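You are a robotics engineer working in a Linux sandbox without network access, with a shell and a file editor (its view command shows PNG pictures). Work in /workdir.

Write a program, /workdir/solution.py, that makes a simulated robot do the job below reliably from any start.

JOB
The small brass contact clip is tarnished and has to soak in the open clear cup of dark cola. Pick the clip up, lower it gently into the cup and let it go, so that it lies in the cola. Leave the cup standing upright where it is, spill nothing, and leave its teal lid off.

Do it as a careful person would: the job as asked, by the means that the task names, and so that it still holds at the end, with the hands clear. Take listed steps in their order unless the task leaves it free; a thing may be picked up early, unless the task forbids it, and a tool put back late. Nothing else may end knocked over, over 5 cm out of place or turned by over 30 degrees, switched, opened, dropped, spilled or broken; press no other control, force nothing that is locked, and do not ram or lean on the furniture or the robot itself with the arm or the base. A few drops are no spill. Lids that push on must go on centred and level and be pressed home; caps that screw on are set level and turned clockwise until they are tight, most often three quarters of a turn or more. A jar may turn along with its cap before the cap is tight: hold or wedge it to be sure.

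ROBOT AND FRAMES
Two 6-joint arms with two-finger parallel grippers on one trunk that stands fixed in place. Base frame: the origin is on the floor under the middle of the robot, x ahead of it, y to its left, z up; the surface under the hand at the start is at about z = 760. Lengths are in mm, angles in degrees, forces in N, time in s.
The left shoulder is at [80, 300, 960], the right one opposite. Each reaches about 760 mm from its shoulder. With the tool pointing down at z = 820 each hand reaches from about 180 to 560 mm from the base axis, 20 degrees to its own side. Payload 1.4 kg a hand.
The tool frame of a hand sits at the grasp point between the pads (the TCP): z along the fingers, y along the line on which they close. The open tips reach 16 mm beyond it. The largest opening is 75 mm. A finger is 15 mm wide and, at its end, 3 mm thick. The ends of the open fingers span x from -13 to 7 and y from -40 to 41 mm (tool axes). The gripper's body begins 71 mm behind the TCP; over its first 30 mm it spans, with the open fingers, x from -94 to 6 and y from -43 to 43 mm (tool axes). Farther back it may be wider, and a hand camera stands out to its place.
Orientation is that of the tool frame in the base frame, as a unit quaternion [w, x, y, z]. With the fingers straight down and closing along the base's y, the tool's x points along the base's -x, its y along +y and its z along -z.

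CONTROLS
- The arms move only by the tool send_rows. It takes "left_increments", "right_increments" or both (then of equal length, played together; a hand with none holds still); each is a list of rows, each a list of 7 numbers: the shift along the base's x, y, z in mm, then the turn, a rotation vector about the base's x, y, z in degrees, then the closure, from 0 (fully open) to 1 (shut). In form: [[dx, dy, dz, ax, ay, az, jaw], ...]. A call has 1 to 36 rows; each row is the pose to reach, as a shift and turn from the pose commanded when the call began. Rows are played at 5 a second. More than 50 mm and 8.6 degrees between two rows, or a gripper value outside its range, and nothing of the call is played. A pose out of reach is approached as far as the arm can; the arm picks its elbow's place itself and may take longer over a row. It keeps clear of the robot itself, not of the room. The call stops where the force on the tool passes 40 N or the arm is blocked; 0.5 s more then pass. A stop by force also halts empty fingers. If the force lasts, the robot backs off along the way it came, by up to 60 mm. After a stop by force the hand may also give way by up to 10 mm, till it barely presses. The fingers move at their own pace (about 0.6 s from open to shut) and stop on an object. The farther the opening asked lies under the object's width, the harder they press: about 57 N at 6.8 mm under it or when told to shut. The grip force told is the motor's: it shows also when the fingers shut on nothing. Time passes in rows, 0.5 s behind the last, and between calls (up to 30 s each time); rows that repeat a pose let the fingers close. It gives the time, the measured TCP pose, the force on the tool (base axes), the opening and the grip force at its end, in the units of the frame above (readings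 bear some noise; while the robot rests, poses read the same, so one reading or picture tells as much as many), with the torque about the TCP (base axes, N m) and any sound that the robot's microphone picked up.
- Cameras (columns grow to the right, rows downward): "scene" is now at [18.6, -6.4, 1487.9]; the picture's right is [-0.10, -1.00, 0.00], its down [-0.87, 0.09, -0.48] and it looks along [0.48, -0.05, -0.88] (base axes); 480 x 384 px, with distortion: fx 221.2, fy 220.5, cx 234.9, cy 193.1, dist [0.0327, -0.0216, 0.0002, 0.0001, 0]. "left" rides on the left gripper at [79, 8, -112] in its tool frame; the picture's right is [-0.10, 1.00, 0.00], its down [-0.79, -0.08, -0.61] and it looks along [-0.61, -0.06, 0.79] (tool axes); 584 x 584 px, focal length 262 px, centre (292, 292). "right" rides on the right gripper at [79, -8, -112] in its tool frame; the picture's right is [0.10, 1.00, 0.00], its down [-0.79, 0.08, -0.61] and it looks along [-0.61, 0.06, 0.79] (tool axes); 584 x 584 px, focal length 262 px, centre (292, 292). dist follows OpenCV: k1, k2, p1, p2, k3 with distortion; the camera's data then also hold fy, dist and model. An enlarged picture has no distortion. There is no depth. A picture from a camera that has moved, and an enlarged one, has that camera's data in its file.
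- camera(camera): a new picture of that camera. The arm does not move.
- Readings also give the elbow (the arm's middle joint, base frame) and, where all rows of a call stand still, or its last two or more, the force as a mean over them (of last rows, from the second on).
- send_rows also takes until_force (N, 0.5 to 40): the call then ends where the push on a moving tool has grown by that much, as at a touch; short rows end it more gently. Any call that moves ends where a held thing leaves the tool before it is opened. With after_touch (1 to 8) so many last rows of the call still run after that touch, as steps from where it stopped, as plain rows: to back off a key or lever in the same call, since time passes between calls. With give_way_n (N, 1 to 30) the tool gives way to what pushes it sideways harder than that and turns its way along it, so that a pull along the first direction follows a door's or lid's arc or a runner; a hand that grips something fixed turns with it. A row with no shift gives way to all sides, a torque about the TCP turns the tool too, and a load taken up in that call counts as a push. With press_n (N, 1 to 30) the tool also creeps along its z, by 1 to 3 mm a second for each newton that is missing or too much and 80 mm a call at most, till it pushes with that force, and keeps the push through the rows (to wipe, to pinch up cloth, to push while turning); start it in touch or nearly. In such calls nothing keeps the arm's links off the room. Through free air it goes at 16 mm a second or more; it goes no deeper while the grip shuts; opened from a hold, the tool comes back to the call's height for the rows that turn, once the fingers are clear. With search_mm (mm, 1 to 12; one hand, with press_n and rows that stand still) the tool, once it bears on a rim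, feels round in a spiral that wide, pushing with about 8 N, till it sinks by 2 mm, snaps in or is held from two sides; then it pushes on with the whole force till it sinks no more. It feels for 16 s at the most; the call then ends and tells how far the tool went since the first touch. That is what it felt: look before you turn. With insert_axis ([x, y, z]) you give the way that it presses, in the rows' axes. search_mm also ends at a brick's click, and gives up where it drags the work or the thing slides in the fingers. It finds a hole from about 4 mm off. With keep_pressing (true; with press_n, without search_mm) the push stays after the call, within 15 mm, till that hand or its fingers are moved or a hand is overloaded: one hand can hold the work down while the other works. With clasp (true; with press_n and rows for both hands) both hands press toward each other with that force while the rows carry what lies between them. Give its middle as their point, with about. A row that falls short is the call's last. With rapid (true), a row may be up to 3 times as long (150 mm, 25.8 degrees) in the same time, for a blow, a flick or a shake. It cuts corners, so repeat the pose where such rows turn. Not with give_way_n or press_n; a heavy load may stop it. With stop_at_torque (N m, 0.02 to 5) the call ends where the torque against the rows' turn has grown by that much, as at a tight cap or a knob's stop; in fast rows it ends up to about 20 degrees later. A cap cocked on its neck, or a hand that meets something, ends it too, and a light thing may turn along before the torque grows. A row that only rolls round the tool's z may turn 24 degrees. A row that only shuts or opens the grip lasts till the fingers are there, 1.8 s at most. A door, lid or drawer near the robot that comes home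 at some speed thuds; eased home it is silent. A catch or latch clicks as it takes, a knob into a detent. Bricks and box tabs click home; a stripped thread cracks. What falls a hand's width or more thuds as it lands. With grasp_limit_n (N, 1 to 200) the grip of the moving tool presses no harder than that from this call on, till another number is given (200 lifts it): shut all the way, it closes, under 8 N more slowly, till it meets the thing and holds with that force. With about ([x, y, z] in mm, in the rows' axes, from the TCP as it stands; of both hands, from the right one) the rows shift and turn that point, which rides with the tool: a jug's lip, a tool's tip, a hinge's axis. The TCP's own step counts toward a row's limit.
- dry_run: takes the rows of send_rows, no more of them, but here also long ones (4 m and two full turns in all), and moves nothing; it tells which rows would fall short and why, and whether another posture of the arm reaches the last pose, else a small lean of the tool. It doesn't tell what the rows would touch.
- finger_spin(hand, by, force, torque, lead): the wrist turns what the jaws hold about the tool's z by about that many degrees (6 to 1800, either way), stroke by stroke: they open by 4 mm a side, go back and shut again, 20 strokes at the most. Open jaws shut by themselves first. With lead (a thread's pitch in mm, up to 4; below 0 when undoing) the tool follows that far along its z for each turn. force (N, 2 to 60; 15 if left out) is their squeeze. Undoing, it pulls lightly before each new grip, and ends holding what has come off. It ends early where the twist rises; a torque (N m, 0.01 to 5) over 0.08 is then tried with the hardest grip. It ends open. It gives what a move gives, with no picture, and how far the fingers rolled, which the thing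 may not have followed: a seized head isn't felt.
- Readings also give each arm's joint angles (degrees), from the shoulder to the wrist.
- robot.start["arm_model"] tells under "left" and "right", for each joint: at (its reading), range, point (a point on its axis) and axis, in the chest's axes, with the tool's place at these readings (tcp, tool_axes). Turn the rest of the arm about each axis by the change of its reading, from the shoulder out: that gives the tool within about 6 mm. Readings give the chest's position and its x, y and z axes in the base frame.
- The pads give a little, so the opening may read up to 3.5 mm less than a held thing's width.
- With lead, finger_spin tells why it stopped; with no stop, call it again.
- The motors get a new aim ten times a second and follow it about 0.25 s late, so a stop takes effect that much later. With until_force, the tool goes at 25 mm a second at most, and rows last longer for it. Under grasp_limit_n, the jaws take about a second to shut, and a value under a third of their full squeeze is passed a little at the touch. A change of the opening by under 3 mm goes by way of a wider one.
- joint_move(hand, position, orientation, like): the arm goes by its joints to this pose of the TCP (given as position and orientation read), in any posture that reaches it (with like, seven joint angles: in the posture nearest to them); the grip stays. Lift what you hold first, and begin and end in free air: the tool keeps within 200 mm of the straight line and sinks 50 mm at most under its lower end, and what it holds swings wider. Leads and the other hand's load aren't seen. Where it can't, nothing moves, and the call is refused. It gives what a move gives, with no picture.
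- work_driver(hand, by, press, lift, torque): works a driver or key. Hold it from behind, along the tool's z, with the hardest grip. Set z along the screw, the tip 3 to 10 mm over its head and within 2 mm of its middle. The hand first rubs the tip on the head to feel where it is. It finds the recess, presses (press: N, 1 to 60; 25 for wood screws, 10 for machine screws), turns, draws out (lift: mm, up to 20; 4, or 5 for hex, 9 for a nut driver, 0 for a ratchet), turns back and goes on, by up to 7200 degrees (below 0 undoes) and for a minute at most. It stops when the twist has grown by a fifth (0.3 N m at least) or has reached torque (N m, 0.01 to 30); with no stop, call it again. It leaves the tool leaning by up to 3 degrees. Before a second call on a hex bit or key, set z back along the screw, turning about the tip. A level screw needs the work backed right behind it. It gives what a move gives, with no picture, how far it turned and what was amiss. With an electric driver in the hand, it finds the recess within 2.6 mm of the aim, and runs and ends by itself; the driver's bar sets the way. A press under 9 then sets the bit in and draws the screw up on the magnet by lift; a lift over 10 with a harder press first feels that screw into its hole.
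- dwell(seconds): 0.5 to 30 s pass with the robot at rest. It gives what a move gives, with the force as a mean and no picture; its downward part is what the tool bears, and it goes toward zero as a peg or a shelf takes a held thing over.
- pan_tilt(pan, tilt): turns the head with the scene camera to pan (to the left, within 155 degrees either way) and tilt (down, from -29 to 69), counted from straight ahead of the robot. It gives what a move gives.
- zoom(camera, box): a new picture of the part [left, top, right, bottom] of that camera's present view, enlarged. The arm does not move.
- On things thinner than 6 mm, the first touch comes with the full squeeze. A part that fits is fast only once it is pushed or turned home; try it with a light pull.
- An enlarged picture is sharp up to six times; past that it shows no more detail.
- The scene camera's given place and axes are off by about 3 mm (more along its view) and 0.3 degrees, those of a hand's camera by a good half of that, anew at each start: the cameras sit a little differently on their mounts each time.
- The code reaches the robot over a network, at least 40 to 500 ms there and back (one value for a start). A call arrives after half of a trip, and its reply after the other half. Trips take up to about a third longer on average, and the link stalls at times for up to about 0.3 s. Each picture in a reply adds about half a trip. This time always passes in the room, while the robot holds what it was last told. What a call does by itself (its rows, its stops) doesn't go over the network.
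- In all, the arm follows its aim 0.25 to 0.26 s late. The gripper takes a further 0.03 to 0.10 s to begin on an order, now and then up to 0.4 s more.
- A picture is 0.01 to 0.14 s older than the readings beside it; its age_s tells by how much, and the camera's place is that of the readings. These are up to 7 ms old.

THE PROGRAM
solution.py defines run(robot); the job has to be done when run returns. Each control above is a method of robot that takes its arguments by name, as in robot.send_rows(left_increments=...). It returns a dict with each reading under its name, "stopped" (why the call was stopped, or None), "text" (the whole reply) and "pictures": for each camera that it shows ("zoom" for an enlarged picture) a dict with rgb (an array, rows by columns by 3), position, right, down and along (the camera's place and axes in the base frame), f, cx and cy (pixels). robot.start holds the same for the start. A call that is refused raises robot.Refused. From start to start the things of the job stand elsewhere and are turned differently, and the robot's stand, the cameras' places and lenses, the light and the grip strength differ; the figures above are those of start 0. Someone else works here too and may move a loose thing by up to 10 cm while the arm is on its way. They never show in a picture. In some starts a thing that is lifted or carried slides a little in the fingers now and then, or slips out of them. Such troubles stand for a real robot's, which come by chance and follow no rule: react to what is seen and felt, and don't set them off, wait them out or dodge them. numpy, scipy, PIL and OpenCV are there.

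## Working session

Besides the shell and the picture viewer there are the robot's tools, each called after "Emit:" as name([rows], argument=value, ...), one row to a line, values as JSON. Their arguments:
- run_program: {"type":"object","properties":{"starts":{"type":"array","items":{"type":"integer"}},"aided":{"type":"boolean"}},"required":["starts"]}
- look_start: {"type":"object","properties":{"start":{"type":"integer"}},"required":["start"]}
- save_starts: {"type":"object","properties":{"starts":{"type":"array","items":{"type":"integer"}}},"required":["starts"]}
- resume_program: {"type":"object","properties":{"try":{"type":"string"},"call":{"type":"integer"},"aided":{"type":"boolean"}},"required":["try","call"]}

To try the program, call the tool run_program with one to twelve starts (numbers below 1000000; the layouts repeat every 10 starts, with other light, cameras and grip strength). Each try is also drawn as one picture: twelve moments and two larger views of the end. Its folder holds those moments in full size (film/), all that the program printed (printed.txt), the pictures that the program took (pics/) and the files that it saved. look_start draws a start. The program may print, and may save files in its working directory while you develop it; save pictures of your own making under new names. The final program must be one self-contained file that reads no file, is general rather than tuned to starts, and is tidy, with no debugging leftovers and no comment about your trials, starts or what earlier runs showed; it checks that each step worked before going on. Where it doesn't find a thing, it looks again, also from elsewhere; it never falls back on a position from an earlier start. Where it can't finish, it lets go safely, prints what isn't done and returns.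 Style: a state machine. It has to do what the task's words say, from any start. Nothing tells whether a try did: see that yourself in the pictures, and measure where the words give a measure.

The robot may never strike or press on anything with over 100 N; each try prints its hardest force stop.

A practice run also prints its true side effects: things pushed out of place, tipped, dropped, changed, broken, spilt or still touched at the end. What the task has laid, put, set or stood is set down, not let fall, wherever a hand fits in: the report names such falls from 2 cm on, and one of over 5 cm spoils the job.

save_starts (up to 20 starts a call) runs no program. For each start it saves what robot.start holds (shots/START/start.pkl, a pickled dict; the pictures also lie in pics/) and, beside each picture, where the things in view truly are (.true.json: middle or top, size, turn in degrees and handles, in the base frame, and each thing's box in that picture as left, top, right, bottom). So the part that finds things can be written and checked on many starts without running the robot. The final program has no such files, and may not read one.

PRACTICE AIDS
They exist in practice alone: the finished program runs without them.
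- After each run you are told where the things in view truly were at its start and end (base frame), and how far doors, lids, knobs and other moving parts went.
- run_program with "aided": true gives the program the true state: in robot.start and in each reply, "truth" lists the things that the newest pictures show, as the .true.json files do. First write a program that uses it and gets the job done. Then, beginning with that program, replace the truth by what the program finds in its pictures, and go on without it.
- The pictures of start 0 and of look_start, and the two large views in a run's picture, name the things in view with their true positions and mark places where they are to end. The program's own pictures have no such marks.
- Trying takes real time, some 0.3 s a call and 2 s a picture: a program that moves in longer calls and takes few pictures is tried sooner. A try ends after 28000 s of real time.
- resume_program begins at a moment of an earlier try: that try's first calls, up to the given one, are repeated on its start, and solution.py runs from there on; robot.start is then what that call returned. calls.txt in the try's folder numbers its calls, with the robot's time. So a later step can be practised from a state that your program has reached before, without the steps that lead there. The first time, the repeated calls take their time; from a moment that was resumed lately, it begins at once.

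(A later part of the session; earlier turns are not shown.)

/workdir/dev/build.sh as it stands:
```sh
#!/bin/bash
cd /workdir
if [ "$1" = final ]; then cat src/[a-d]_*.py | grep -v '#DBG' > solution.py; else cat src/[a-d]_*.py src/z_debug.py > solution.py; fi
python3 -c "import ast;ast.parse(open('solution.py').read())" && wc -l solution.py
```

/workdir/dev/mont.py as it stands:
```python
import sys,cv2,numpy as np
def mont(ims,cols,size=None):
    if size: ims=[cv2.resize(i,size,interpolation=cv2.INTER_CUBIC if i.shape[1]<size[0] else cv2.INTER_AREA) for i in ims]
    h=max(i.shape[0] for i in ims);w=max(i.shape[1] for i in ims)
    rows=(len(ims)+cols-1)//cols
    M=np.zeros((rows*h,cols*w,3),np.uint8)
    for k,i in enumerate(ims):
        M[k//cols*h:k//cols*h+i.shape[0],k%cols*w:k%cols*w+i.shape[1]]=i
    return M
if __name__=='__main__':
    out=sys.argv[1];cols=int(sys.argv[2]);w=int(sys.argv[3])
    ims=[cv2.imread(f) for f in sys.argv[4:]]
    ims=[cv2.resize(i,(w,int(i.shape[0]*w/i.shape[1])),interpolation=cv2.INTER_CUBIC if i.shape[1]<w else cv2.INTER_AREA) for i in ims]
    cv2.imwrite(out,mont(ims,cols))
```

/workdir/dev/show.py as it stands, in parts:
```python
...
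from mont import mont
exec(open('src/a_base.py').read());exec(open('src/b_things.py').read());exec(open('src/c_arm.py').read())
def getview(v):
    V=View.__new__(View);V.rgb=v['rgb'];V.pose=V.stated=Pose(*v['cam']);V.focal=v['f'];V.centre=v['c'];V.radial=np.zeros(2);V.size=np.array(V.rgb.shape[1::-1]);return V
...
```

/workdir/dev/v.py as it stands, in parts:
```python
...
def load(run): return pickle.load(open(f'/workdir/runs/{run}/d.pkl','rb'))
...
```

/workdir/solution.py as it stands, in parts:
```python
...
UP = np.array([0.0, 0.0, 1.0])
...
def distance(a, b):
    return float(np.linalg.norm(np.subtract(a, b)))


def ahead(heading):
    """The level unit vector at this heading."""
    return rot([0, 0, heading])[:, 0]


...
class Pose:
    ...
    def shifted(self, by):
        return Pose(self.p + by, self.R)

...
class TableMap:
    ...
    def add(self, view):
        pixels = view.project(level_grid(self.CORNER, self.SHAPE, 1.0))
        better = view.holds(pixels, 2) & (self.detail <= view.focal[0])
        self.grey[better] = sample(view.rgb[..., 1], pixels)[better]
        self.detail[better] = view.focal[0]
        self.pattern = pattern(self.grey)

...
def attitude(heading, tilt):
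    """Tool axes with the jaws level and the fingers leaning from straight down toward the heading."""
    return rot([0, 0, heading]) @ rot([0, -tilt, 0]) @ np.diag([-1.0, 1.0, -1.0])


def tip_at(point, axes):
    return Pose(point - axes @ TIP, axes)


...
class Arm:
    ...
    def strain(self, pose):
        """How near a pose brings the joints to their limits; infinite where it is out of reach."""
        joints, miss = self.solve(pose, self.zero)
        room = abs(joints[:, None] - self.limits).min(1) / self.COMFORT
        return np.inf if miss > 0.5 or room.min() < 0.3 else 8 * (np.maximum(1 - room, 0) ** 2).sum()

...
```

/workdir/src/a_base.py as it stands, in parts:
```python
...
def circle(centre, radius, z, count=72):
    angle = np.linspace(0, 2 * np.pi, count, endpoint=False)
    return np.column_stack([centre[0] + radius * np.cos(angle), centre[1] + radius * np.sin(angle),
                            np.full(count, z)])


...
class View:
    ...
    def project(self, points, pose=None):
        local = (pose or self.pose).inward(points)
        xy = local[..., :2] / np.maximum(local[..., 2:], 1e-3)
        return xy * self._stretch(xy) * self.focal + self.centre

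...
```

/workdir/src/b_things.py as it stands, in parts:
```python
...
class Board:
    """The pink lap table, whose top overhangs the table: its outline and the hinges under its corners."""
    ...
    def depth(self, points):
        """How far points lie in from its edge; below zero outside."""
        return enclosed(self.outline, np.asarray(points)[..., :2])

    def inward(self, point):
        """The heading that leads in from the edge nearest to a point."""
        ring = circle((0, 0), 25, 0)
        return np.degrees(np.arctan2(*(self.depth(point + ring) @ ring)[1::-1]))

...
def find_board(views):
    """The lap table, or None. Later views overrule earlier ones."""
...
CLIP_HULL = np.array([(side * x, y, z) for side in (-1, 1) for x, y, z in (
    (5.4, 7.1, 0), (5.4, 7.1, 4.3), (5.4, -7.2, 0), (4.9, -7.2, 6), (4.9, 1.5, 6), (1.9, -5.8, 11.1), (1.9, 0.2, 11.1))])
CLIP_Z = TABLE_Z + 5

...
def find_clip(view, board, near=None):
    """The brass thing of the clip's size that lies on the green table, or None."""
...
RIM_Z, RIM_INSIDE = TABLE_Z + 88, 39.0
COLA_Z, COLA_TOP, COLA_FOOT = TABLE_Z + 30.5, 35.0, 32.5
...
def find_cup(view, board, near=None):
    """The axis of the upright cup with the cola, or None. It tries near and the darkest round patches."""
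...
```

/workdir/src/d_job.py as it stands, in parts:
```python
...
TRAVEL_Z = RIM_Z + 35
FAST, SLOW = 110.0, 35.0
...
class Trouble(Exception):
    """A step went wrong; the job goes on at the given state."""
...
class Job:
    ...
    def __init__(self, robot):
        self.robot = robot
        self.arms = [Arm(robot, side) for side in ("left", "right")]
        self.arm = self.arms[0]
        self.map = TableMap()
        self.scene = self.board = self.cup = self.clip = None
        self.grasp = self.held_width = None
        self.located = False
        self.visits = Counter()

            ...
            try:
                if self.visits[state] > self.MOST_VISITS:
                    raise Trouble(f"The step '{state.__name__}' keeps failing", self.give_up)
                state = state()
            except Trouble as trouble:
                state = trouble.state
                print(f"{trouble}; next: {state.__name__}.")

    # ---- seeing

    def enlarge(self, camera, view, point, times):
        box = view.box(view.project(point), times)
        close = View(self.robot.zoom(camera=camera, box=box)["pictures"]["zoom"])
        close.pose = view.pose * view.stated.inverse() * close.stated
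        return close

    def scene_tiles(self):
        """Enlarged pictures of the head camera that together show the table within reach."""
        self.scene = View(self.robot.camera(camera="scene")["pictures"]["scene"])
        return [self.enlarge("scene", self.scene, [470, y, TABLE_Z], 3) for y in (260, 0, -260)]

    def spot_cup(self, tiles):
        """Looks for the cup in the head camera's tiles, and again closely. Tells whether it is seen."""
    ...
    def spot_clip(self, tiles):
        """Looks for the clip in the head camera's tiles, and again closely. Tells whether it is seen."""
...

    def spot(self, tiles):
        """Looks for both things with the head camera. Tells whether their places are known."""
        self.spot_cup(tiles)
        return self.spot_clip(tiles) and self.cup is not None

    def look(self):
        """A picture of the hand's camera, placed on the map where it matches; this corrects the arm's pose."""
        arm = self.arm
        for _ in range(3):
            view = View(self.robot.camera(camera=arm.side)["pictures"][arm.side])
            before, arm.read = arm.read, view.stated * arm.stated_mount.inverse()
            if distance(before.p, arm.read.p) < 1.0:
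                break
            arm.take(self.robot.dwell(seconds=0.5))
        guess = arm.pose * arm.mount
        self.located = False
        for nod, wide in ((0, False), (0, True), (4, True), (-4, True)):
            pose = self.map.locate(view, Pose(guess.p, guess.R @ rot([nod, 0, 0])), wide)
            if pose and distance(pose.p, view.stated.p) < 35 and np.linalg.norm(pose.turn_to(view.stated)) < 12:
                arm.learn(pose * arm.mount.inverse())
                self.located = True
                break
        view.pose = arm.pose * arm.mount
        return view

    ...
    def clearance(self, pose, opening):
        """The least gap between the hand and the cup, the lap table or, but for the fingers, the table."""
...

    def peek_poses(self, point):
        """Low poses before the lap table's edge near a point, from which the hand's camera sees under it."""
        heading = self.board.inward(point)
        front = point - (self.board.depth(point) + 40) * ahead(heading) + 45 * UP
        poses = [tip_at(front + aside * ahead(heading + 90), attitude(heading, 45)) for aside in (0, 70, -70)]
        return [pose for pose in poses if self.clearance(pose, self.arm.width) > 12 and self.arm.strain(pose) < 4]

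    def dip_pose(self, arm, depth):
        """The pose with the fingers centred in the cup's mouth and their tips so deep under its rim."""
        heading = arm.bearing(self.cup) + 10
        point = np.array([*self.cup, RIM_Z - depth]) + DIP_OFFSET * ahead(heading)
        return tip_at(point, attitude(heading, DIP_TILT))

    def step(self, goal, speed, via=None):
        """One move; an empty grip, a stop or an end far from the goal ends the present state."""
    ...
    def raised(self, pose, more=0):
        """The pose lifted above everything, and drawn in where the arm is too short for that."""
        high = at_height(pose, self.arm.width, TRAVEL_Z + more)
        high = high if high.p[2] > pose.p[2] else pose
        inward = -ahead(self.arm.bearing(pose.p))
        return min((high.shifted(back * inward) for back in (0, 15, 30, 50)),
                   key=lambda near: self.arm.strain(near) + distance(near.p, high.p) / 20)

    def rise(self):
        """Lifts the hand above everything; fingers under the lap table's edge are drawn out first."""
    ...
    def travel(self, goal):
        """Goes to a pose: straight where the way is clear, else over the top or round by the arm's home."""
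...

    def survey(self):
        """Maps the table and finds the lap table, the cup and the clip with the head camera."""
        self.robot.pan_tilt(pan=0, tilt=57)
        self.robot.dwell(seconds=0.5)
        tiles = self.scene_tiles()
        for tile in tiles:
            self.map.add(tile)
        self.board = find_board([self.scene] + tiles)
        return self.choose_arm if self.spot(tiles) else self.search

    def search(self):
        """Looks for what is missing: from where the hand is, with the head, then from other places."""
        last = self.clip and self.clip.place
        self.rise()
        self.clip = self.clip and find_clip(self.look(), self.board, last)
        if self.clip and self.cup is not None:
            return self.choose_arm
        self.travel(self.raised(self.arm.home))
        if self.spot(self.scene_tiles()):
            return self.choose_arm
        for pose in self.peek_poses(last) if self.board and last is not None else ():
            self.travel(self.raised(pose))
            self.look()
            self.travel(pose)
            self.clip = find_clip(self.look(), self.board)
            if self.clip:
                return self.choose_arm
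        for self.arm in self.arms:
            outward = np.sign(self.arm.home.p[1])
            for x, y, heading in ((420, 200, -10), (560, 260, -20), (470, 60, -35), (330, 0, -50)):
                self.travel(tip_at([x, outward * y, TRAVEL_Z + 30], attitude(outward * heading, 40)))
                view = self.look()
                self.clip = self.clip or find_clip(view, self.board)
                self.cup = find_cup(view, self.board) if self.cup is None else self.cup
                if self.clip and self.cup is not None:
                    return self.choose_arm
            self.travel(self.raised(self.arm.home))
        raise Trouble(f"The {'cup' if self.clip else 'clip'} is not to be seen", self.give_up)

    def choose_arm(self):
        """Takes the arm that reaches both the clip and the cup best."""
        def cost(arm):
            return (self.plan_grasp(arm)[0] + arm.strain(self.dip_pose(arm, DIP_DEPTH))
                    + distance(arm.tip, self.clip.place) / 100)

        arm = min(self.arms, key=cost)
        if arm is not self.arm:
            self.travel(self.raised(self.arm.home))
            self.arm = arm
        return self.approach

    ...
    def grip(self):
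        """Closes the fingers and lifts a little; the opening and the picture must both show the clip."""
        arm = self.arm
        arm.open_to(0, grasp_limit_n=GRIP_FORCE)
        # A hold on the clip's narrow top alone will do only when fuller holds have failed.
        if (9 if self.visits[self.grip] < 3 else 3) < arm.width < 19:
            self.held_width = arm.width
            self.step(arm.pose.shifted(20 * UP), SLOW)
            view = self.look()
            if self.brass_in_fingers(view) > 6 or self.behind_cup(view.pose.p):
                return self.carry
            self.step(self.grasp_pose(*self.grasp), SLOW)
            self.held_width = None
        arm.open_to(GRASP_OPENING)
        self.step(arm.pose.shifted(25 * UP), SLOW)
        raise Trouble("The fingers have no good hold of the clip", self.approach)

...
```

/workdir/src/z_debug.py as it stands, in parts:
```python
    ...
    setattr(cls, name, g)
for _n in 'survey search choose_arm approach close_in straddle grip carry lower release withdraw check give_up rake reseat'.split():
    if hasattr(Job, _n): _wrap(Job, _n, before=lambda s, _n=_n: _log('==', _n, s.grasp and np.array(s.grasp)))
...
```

```bash
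cd /workdir && python3 - <<'EOF'
p='src/d_job.py'; s=open(p).read()
def cut(a,b): return s[s.index(a):s.index(b)]
def rep(a,b):
    global s
    assert s.count(a)==1,a
    s=s.replace(a,b)
rep(cut('    def survey(self):','    def choose_arm(self):'),'''    def survey(self):
        """Maps the table and finds the lap table, the cup and the clip with the head camera."""
        self.robot.pan_tilt(pan=0, tilt=57)
        self.robot.dwell(seconds=0.5)
        tiles = self.scene_tiles()
        for tile in tiles:
            self.map.add(tile)
        self.board = find_board([self.scene] + tiles)
        self.spot_cup(tiles)
        self.spot_clip(tiles)
        return self.choose_arm if self.both_found else self.search

    def search(self):
        """Looks again, from where the hand is and then with the head camera."""
        self.rise()
        if self.clip:
            self.last_seen = self.clip.place
            self.clip = find_clip(self.look(), self.board, self.last_seen)
        if not self.both_found:
            self.travel(self.raised(self.arm.home))
            tiles = self.scene_tiles()
            self.spot_cup(tiles)
            self.spot_clip(tiles)
        return self.choose_arm if self.both_found else self.peek

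    def peek(self):
        """Looks under the lap table's edge, near where the clip was last seen."""
        for pose in self.peek_poses():
            if self.clip:
                break
            self.travel(self.raised(pose))
            self.look()
            self.travel(pose)
            self.clip = find_clip(self.look(), self.board)
        return self.choose_arm if self.both_found else self.roam

    def roam(self):
        """Looks over the table with each hand's camera in turn."""
        for arm in sorted(self.arms, key=lambda arm: arm is not self.arm):
            self.arm, outward = arm, np.sign(arm.home.p[1])
            for x, y, heading in ((420, 200, -10), (560, 260, -20), (470, 60, -35), (330, 0, -50)):
                self.travel(tip_at([x, outward * y, TRAVEL_Z + 30], attitude(outward * heading, 40)))
                view = self.look()
                self.clip = self.clip or find_clip(view, self.board)
                self.cup = find_cup(view, self.board) if self.cup is None else self.cup
                if self.both_found:
                    return self.choose_arm
            self.travel(self.raised(arm.home))
        raise Trouble(f"The {'cup' if self.clip else 'clip'} is not to be seen", self.give_up)

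''')
rep(cut('    def spot(self, tiles):','    def look(self):'),'')
rep('''    # ---- seeing

''','''    # ---- seeing

    @property
    def both_found(self):
        return self.clip is not None and self.cup is not None

''')
rep(cut('    def peek_poses(self','    def dip_pose(self'),'''    def peek_poses(self):
        """Low poses before the lap table's edge from which the hand's camera sees under it."""
        if self.board is None or self.last_seen is None:
            return []
        heading = self.board.inward(self.last_seen)
        front = self.last_seen - (self.board.depth(self.last_seen) + 40) * ahead(heading) + 45 * UP
        poses = [tip_at(front + aside * ahead(heading + 90), attitude(heading, 45)) for aside in (0, 70, -70)]
        return [pose for pose in poses if self.clearance(pose, self.arm.width) > 12 and self.arm.strain(pose) < 4]

''')
rep("        self.grasp = self.held_width = None\n","        self.last_seen = self.grasp = self.held_width = None\n")
rep('''raise Trouble("The fingers have no good hold of the clip", self.approach)''','''raise Trouble("The fingers have no good hold of the clip", self.search)''')
open(p,'w').write(s)
p='src/b_things.py'; s=open(p).read()
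rep('''    (5.4, 7.1, 0), (5.4, 7.1, 4.3), (5.4, -7.2, 0), (4.9, -7.2, 6), (4.9, 1.5, 6), (1.9, -5.8, 11.1), (1.9, 0.2, 11.1))])''','''    (5.4, 7.1, 0), (5.4, 7.1, 4.3), (5.4, -7.2, 0), (4.9, -7.2, 6), (4.9, 1.5, 6),
    (1.9, -5.8, 11.1), (1.9, 0.2, 11.1))])''')
open(p,'w').write(s)
p='src/z_debug.py'; s=open(p).read()
rep("give_up rake reseat","give_up rake peek roam")
open(p,'w').write(s)
EOF
cat > dev/setup_search.py <<'EOF'

# staging
def setup(J):
    J.survey()
    mode = min({'nocup': (398,121), 'none': (421,69), 'miss': (386,98)}.items(), key=lambda k: distance(k[1], J.cup))[0]; print('MODE', mode)
    if mode == 'nocup':
        real = J.spot_cup; J.cup = None
        J.spot_cup = lambda t: J.cup is not None and real(t)
        return J.search
    if mode == 'none':
        globals()['find_clip'] = lambda *a, **k: None
        return J.search
    grip = J.grip; done = []
    def fake():
        if not done:
            done.append(1); J.step(J.arm.pose.shifted(18 * UP), SLOW)
        return grip()
    fake.__name__ = 'grip'; J.grip = fake
    return J.choose_arm
EOF
dev/build.sh && cat dev/setup_search.py >> solution.py
```

```text
1261 solution.py
```

Emit:
run_program(starts=[350,352,353])

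```text
start 350: the program ran to its end; ended at 139 s after 78 calls; force stops 0; side effects: contact clip is still touched; picture: runs/025_start350/film.png
truly, at the start (base frame, mm): brass contact clip middle [599.0, 216.0, 765.0], turned 88.0 degrees; drinking cup middle [398.0, 121.0, 804.0], turned -64.0 degrees; triple socket middle [595.0, -177.0, 808.0], turned -17.0 degrees; socket lead middle [672.0, -286.0, 811.0]; cup lid middle [262.0, -78.0, 767.0], turned -45.0 degrees; socket lead middle [689.0, -255.0, 814.0]; switch module middle [705.0, -336.0, 811.0], turned -14.0 degrees; jumper wire middle [717.0, -366.0, 824.0]; switch plate middle [730.0, -343.0, 803.0], turned -14.0 degrees; socket module middle [728.0, -198.0, 805.0], turned -40.0 degrees; twin socket module middle [743.0, -346.0, 812.0], turned -14.0 degrees; wire offcut middle [782.0, -250.0, 798.0]; insulating tape roll middle [722.0, 77.0, 821.0], turned -5.0 degrees; insulating tape roll middle [722.0, 77.0, 804.0], turned -45.0 degrees; lap table middle [778.0, -141.0, 778.0], turned -45.0 degrees; nipper pliers middle [828.0, -249.0, 809.0], turned -33.0 degrees
truly, at the end (base frame, mm): brass contact clip middle [620.0, -190.0, 1115.0], turned 52.0 degrees; drinking cup middle [398.0, 121.0, 804.0], turned -64.0 degrees; triple socket middle [595.0, -177.0, 808.0], turned -17.0 degrees; socket lead middle [672.0, -286.0, 811.0]; cup lid middle [262.0, -78.0, 767.0], turned -45.0 degrees; socket lead middle [689.0, -255.0, 814.0]; switch module middle [705.0, -336.0, 811.0], turned -14.0 degrees; socket module middle [728.0, -198.0, 805.0], turned -40.0 degrees; switch plate middle [730.0, -343.0, 803.0], turned -14.0 degrees; silver-side wire tail middle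 [769.0, -70.0, 823.0]; twin socket module middle [743.0, -346.0, 812.0], turned -14.0 degrees; link wire middle [787.0, -52.0, 820.0]; wire offcut middle [782.0, -250.0, 798.0]; lap table middle [778.0, -141.0, 778.0], turned -45.0 degrees; brass-side wire tail middle [824.0, -93.0, 824.0]; wired module middle [800.0, -74.0, 808.0], turned -12.0 degrees
truly, parts that move: folding leg turns from 0 (shut) to 100 (open) degrees: 0 at the start, 0 to 0 on the way, 0 at the end
MODE nocup
The arm stopped (held back); next: carry.
The arm stopped (held back); next: carry.
The arm stopped (held back); next: carry.
The arm stopped (held back); next: carry.
The arm stopped (held back); next: carry.
The arm stopped (held back); next: carry.
The arm stopped (held back); next: carry.
The arm stopped (held back); next: carry.
The arm stopped (held back); next: carry.
The arm stopped (held back); next: carry.
The arm stopped (held back); next: carry.
The arm stopped (held back); next: carry.
The step 'carry' keeps failing; next: give_up.
Not done: the clip has not been lowered into the cola.
The arm stopped (held back); the hand stays where it is.

start 352: the program ran to its end; ended at 75 s after 63 calls; force stops 0; side effects: none; picture: runs/025_start352/film.png
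truly, at the start (base frame, mm): brass contact clip middle [453.0, 190.0, 765.0], turned 102.0 degrees; drinking cup middle [386.0, 98.0, 804.0], turned -164.0 degrees; triple socket middle [630.0, -142.0, 808.0], turned -17.0 degrees; cup lid middle [297.0, -42.0, 767.0], turned -45.0 degrees; socket lead middle [707.0, -251.0, 811.0]; socket lead middle [725.0, -220.0, 814.0]; switch module middle [740.0, -301.0, 811.0], turned -14.0 degrees; long screw middle [747.0, -186.0, 798.0], turned -51.0 degrees; switch plate middle [765.0, -307.0, 803.0], turned -14.0 degrees; twin socket module middle [778.0, -311.0, 812.0], turned -14.0 degrees; socket module middle [763.0, -163.0, 805.0], turned -40.0 degrees; insulating tape roll middle [757.0, 112.0, 821.0], turned -5.0 degrees; insulating tape roll middle [757.0, 112.0, 804.0], turned -45.0 degrees; wire offcut middle [817.0, -215.0, 798.0]
truly, at the end (base frame, mm): drinking cup middle [386.0, 98.0, 804.0], turned -164.0 degrees; triple socket middle [630.0, -142.0, 808.0], turned -17.0 degrees; cup lid middle [297.0, -42.0, 767.0], turned -45.0 degrees; socket lead middle [707.0, -251.0, 811.0]; switch module middle [740.0, -301.0, 811.0], turned -14.0 degrees; switch plate middle [765.0, -307.0, 803.0], turned -14.0 degrees; twin socket module middle [778.0, -311.0, 812.0], turned -14.0 degrees; socket module middle [763.0, -163.0, 805.0], turned -40.0 degrees; insulating tape roll middle [757.0, 112.0, 821.0], turned -5.0 degrees; insulating tape roll middle [757.0, 112.0, 804.0], turned -45.0 degrees; wire offcut middle [817.0, -215.0, 798.0]; wire scrap middle [789.0, -477.0, 762.0]
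MODE miss
The fingers have no good hold of the clip; next: search.
Done: the clip was let go in the cola and the cup stands where it stood.

start 353: the program ran to its end; ended at 70 s after 50 calls; force stops 0; side effects: none; picture: runs/025_start353/film.png
truly, at the start (base frame, mm): brass contact clip middle [488.0, 219.0, 765.0], turned 109.0 degrees; drinking cup middle [421.0, 69.0, 804.0], turned -156.0 degrees; triple socket middle [595.0, -177.0, 808.0], turned -17.0 degrees; socket lead middle [672.0, -286.0, 811.0]; cup lid middle [262.0, -78.0, 767.0], turned -45.0 degrees; socket lead middle [689.0, -255.0, 814.0]; switch module middle [705.0, -336.0, 811.0], turned -14.0 degrees; long screw middle [712.0, -221.0, 798.0], turned -51.0 degrees; switch plate middle [730.0, -343.0, 803.0], turned -14.0 degrees; socket module middle [728.0, -198.0, 805.0], turned -40.0 degrees; twin socket module middle [743.0, -346.0, 812.0], turned -14.0 degrees; wire offcut middle [782.0, -250.0, 798.0]; insulating tape roll middle [722.0, 77.0, 821.0], turned -5.0 degrees; insulating tape roll middle [722.0, 77.0, 804.0], turned -45.0 degrees; lap table middle [778.0, -141.0, 778.0], turned -45.0 degrees; nipper pliers middle [828.0, -249.0, 809.0], turned -33.0 degrees
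truly, at the end (base frame, mm): brass contact clip middle [488.0, 219.0, 765.0], turned 109.0 degrees; drinking cup middle [421.0, 69.0, 804.0], turned -156.0 degrees; triple socket middle [595.0, -177.0, 808.0], turned -17.0 degrees; socket lead middle [672.0, -286.0, 811.0]; cup lid middle [262.0, -78.0, 767.0], turned -45.0 degrees; socket lead middle [689.0, -255.0, 814.0]; switch module middle [705.0, -336.0, 811.0], turned -14.0 degrees; switch plate middle [730.0, -343.0, 803.0], turned -14.0 degrees; twin socket module middle [743.0, -346.0, 812.0], turned -14.0 degrees; socket module middle [728.0, -198.0, 805.0], turned -40.0 degrees; wire offcut middle [782.0, -250.0, 798.0]; insulating tape roll middle [722.0, 77.0, 821.0], turned -5.0 degrees; insulating tape roll middle [722.0, 77.0, 804.0], turned -45.0 degrees; lap table middle [778.0, -141.0, 778.0], turned -45.0 degrees; nipper pliers middle [828.0, -249.0, 809.0], turned -33.0 degrees; wire scrap middle [754.0, -513.0, 762.0]
truly, parts that move: folding leg turns from 0 (shut) to 100 (open) degrees: 0 at the start, 0 to 0 on the way, 0 at the end; pliers handle turns from 17 (shut) to 0 (open) degrees: -0 at the start, -0 to -0 on the way, -0 at the end
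MODE none
The clip is not to be seen; next: give_up.
Not done: the clip has not been lowered into the cola.
```

```bash
cd /workdir && cut -c1-140 runs/025_start350/log.txt | grep -v -E '^    clip' | sed -n '3,48p'
```

```text
== survey None
    spot cup True [397.8 124. ]
    spot clip (array([600.7, 219.7]), 276)
== search None
  move t 8.6 tip [397.4 298.1 882.8] err [-0.7  0.  -0.8] 0.0 w 75.1 F [ 1.8  0.  -2.1] 
  look 0 70 shift [0.8 2.2 1.5] [-0.1  0.2 -0.3] tip [396.9 300.5 883.6]
  move t 11.3 tip [397.4 298.1 882.8] err [ 0.5 -1.4  0.9] 0.2 w 75.1 F [3.6 0.4 0.3] 
    spot clip (array([600.7, 219.7]), 276)
== peek None
== roam None
  move t 16.8 tip [420. 200. 913.] err [0.8 1.1 2.2] 0.2 w 75.1 F [3.2 0.6 0.6] 
  look 1 74 shift [-0.6  3.6  0.7] [-0.1  0.4 -0.2] tip [418.4 202.6 914.3]
  move t 22.0 tip [560. 260. 913.] err [ 0.9 -0.6 -5.1] 0.7 w 75.1 F [-5.  -0.4 -1.3] 
  look 2 90 shift [-1.2  1.7  0.9] [ 0.2  0.4 -0.2] tip [559.8 257.8 907.7]
  move t 26.2 tip [470.  60. 913.] err [0.6 0.9 1.9] 0.3 w 75.1 F [-1.5  1.8  1.1] 
  look 3 57 shift [-0.9  4.6 -0.5] [-0.2  0.9  0. ] tip [470.8  63.7 913.3]
  move t 34.5 tip [330.   0. 913.] err [-0.6 -0.1  2.5] 0.3 w 75.1 F [ 3.1 -2.6  0.6] 
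  look 4 54 shift [-0.7  5.2 -1.4] [-0.2  0.7  0. ] tip [329.4   1.3 914.5]
  move t 39.6 tip [397.4 298.1 882.8] err [ 0.5 -0.4 -3.5] 0.7 w 75.1 F [-3.9 -0.7 -0.5] 
  move t 42.8 tip [ 420. -200.  913.] err [ 0.3 -0.1  2.2] 0.3 w 75.1 F [3.6 0.8 1.2] 
  look 5 103 shift [-2.3  1.7 -1.5] [ 0.2 -0.2  0.6] tip [ 418.7 -198.   913.7]
== choose_arm None
  move t 49.6 tip [ 397.4 -302.6  882.8] err [-2.5 -1.1 -3.8] 0.3 w 75.1 F [-4.4  0.4 -0.2] 
== approach None
  move t 52.9 tip [587.2 222.1 884.8] err [-0.6  0.2  0.8] 0.2 w 27.9 F [-6.4  1.7 -1. ] 
  look 6 74 shift [0.2 3.9 0.3] [-0.2  0.4 -0.2] tip [587.2 220.9 887.6]
== close_in [ 6. 20.]
  move t 56.0 tip [600.5 219.2 817.3] err [-1.9  0.3 -1. ] 0.5 w 27.9 F [-5.4  0.2  0.9] 
  look 7 85 shift [-0.6  2.4  0.3] [-0.1  0.3 -0.1] tip [597.7 218.  816.1]
  move t 58.7 tip [602.3 219.1 782.3] err [ 1.3 -1.  -1.7] 0.5 w 27.9 F [ 1.2 -0.6  0.7] 
  look 8 59 shift [-0.4  2.2 -0.2] [-0.   0.3 -0.1] tip [603.1 217.9 780. ]
== close_in [ 2. 20.]
  move t 61.9 tip [631.5 274.  817.8] err [3.4 1.  1.6] 0.4 w 27.9 F [ 1.2 -0.9 -0.1] 
  look 9 70 shift [-0.3  1.5  0.2] [ 0.1  0.5 -0.1] tip [634.3 274.4 819.5]
  move t 64.5 tip [633.6 273.6 782.8] err [ 0.2 -0.6  3.7] 0.4 w 27.9 F [0.3 0.5 1.4] 
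  look 10 64 shift [-0.6  2.5  0.1] [ 0.   0.4 -0.2] tip [633.1 274.3 786.4]
== straddle [-10.  25.]
  move t 67.1 tip [634.4 273.5 762.3] err [-2.4 -0.9  0.6] 0.8 w 27.9 F [-9.5  0.4  2.3] 
  look 11 60 shift [-0.7  4.6  0.2] [ 0.1  0.4 -0.4] tip [631.5 274.8 763.2]
  move t 71.0 tip [634.3 273.3 761.9] err [3.5 0.1 1.4] 0.8 w 27.9 F [-1.2  0.4  3.2] 
  look 12 52 shift [-0.6  4.3  0.1] [ 0.1  0.4 -0.3] tip [637.4 273.5 763.4]
  move t 74.8 tip [634.4 273.4 761.3] err [ 1.2 -1.2  1.8] 0.5 w 27.9 F [ 0.9 -0.9  2.5] 
  look 13 57 shift [-0.7  3.7  0.4] [ 0.1  0.3 -0.3] tip [635.  271.8 763.3]
== grip [-10.  25.]
  jaw 0.0 -> 10.9 G 22.9 
  move t 80.9 tip [636.2 272.7 783.5] err [-3.2 -0.8 -8.9] 0.7 w 10.9 F [-0.8  0.  -2.1] 
```

```bash
cd /workdir && cut -c1-140 runs/025_start350/log.txt | sed -n '/== carry/,$p' | head -12; python3 - <<'EOF'
import sys,pickle,cv2,numpy as np
sys.path.insert(0,'dev')
from show import *
D=pickle.load(open('runs/025_start350/views.pkl','rb'));B=Board(D['board'])
ims=[]
for i in range(0,6):
    V=getview(D['views'][i]);find_cup.dbg.clear();c=find_cup(V,B);im=V.rgb[...,::-1].copy()
    print(i,c,[(np.round(b).tolist(),round(float(q),2)) for a,b,q in find_cup.dbg])
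    if c is not None:
        for ring in ((COLA_TOP,COLA_Z),(RIM_INSIDE,RIM_Z)):
            for p in V.project(circle(c,*ring)): cv2.circle(im,tuple(p.round().astype(int)),1,(0,0,255),-1)
    ims.append(cv2.resize(im[::-1,::-1],(400,400)))
cv2.imwrite('dev/m1.png',mont(ims,3))
EOF
```

```text
== carry [-10.  25.]
  move t 83.9 tip [617.5 273.3 885.3] err [ 2.9 -0.8  4. ] 0.5 w 10.9 F [-0.1 -0.4 -0.7] 
  move t 87.5 tip [397.4 298.1 922.6] err [-1.7  0.4  0.7] 0.5 w 10.9 F [6.9 0.2 0.9] 
  move t 99.0 tip [ 993.6 -519.9  924.8] err [-347.4  306.   -17.4] 61.4 w 10.9 F [ 0.4 -0.1  2.2] 
== carry [-10.  25.]
  move t 101.0 tip [ 635.  -204.   963.1] err [-0.3 -0.3 -4.2] 0.4 w 10.9 F [ 6.6 -5.9 -0.6] 
  move t 107.4 tip [397.4 298.1 922.6] err [1.9 1.6 3.6] 0.5 w 10.9 F [-2.9  0.2 -0.3] 
  move t 119.0 tip [ 993.6 -519.9  924.8] err [-348.   305.5  -12.9] 62.1 w 10.9 F [ 3.7 -1.6  2.8] 
== carry [-10.  25.]
  move t 120.4 tip [ 634.3 -204.4  964.8] err [  7.7  -7.5 -30.5] 0.8 w 10.9 F [-3.2  2.4 -3.3] 
== carry [-10.  25.]
  move t 121.6 tip [ 630.8 -202.   963.1] err [ 10.9 -10.3 -22.2] 0.4 w 10.9 F [ 1.  -0.4 -1.2] 
0 [397.64043101 123.682387  ] [([398.0, 124.0], 0.72)]
1 None [([949.0, 293.0], 0.21), ([616.0, 204.0], 0.52), ([414.0, 2.0], 0.28), ([398.0, 124.0], 0.57), ([388.0, 244.0], 0.0)]
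2 None [([630.0, 220.0], 0.35), ([530.0, 119.0], 0.28), ([935.0, 265.0], 0.5), ([490.0, 76.0], 0.0), ([586.0, 170.0], 0.21)]
3 None [([617.0, 207.0], 0.31), ([494.0, -661.0], 0.25), ([753.0, -524.0], 0.37), ([421.0, 14.0], 0.18), ([552.0, 126.0], 0.22)]
4 None [([455.0, -476.0], 0.23), ([413.0, -3.0], 0.2), ([548.0, -664.0], 0.06), ([472.0, -597.0], 0.15), ([503.0, -715.0], 0.27)]
5 [ 989.75535069 -517.538403  ] [([798.0, -505.0], 0.41), ([990.0, -518.0], 0.8)]
```

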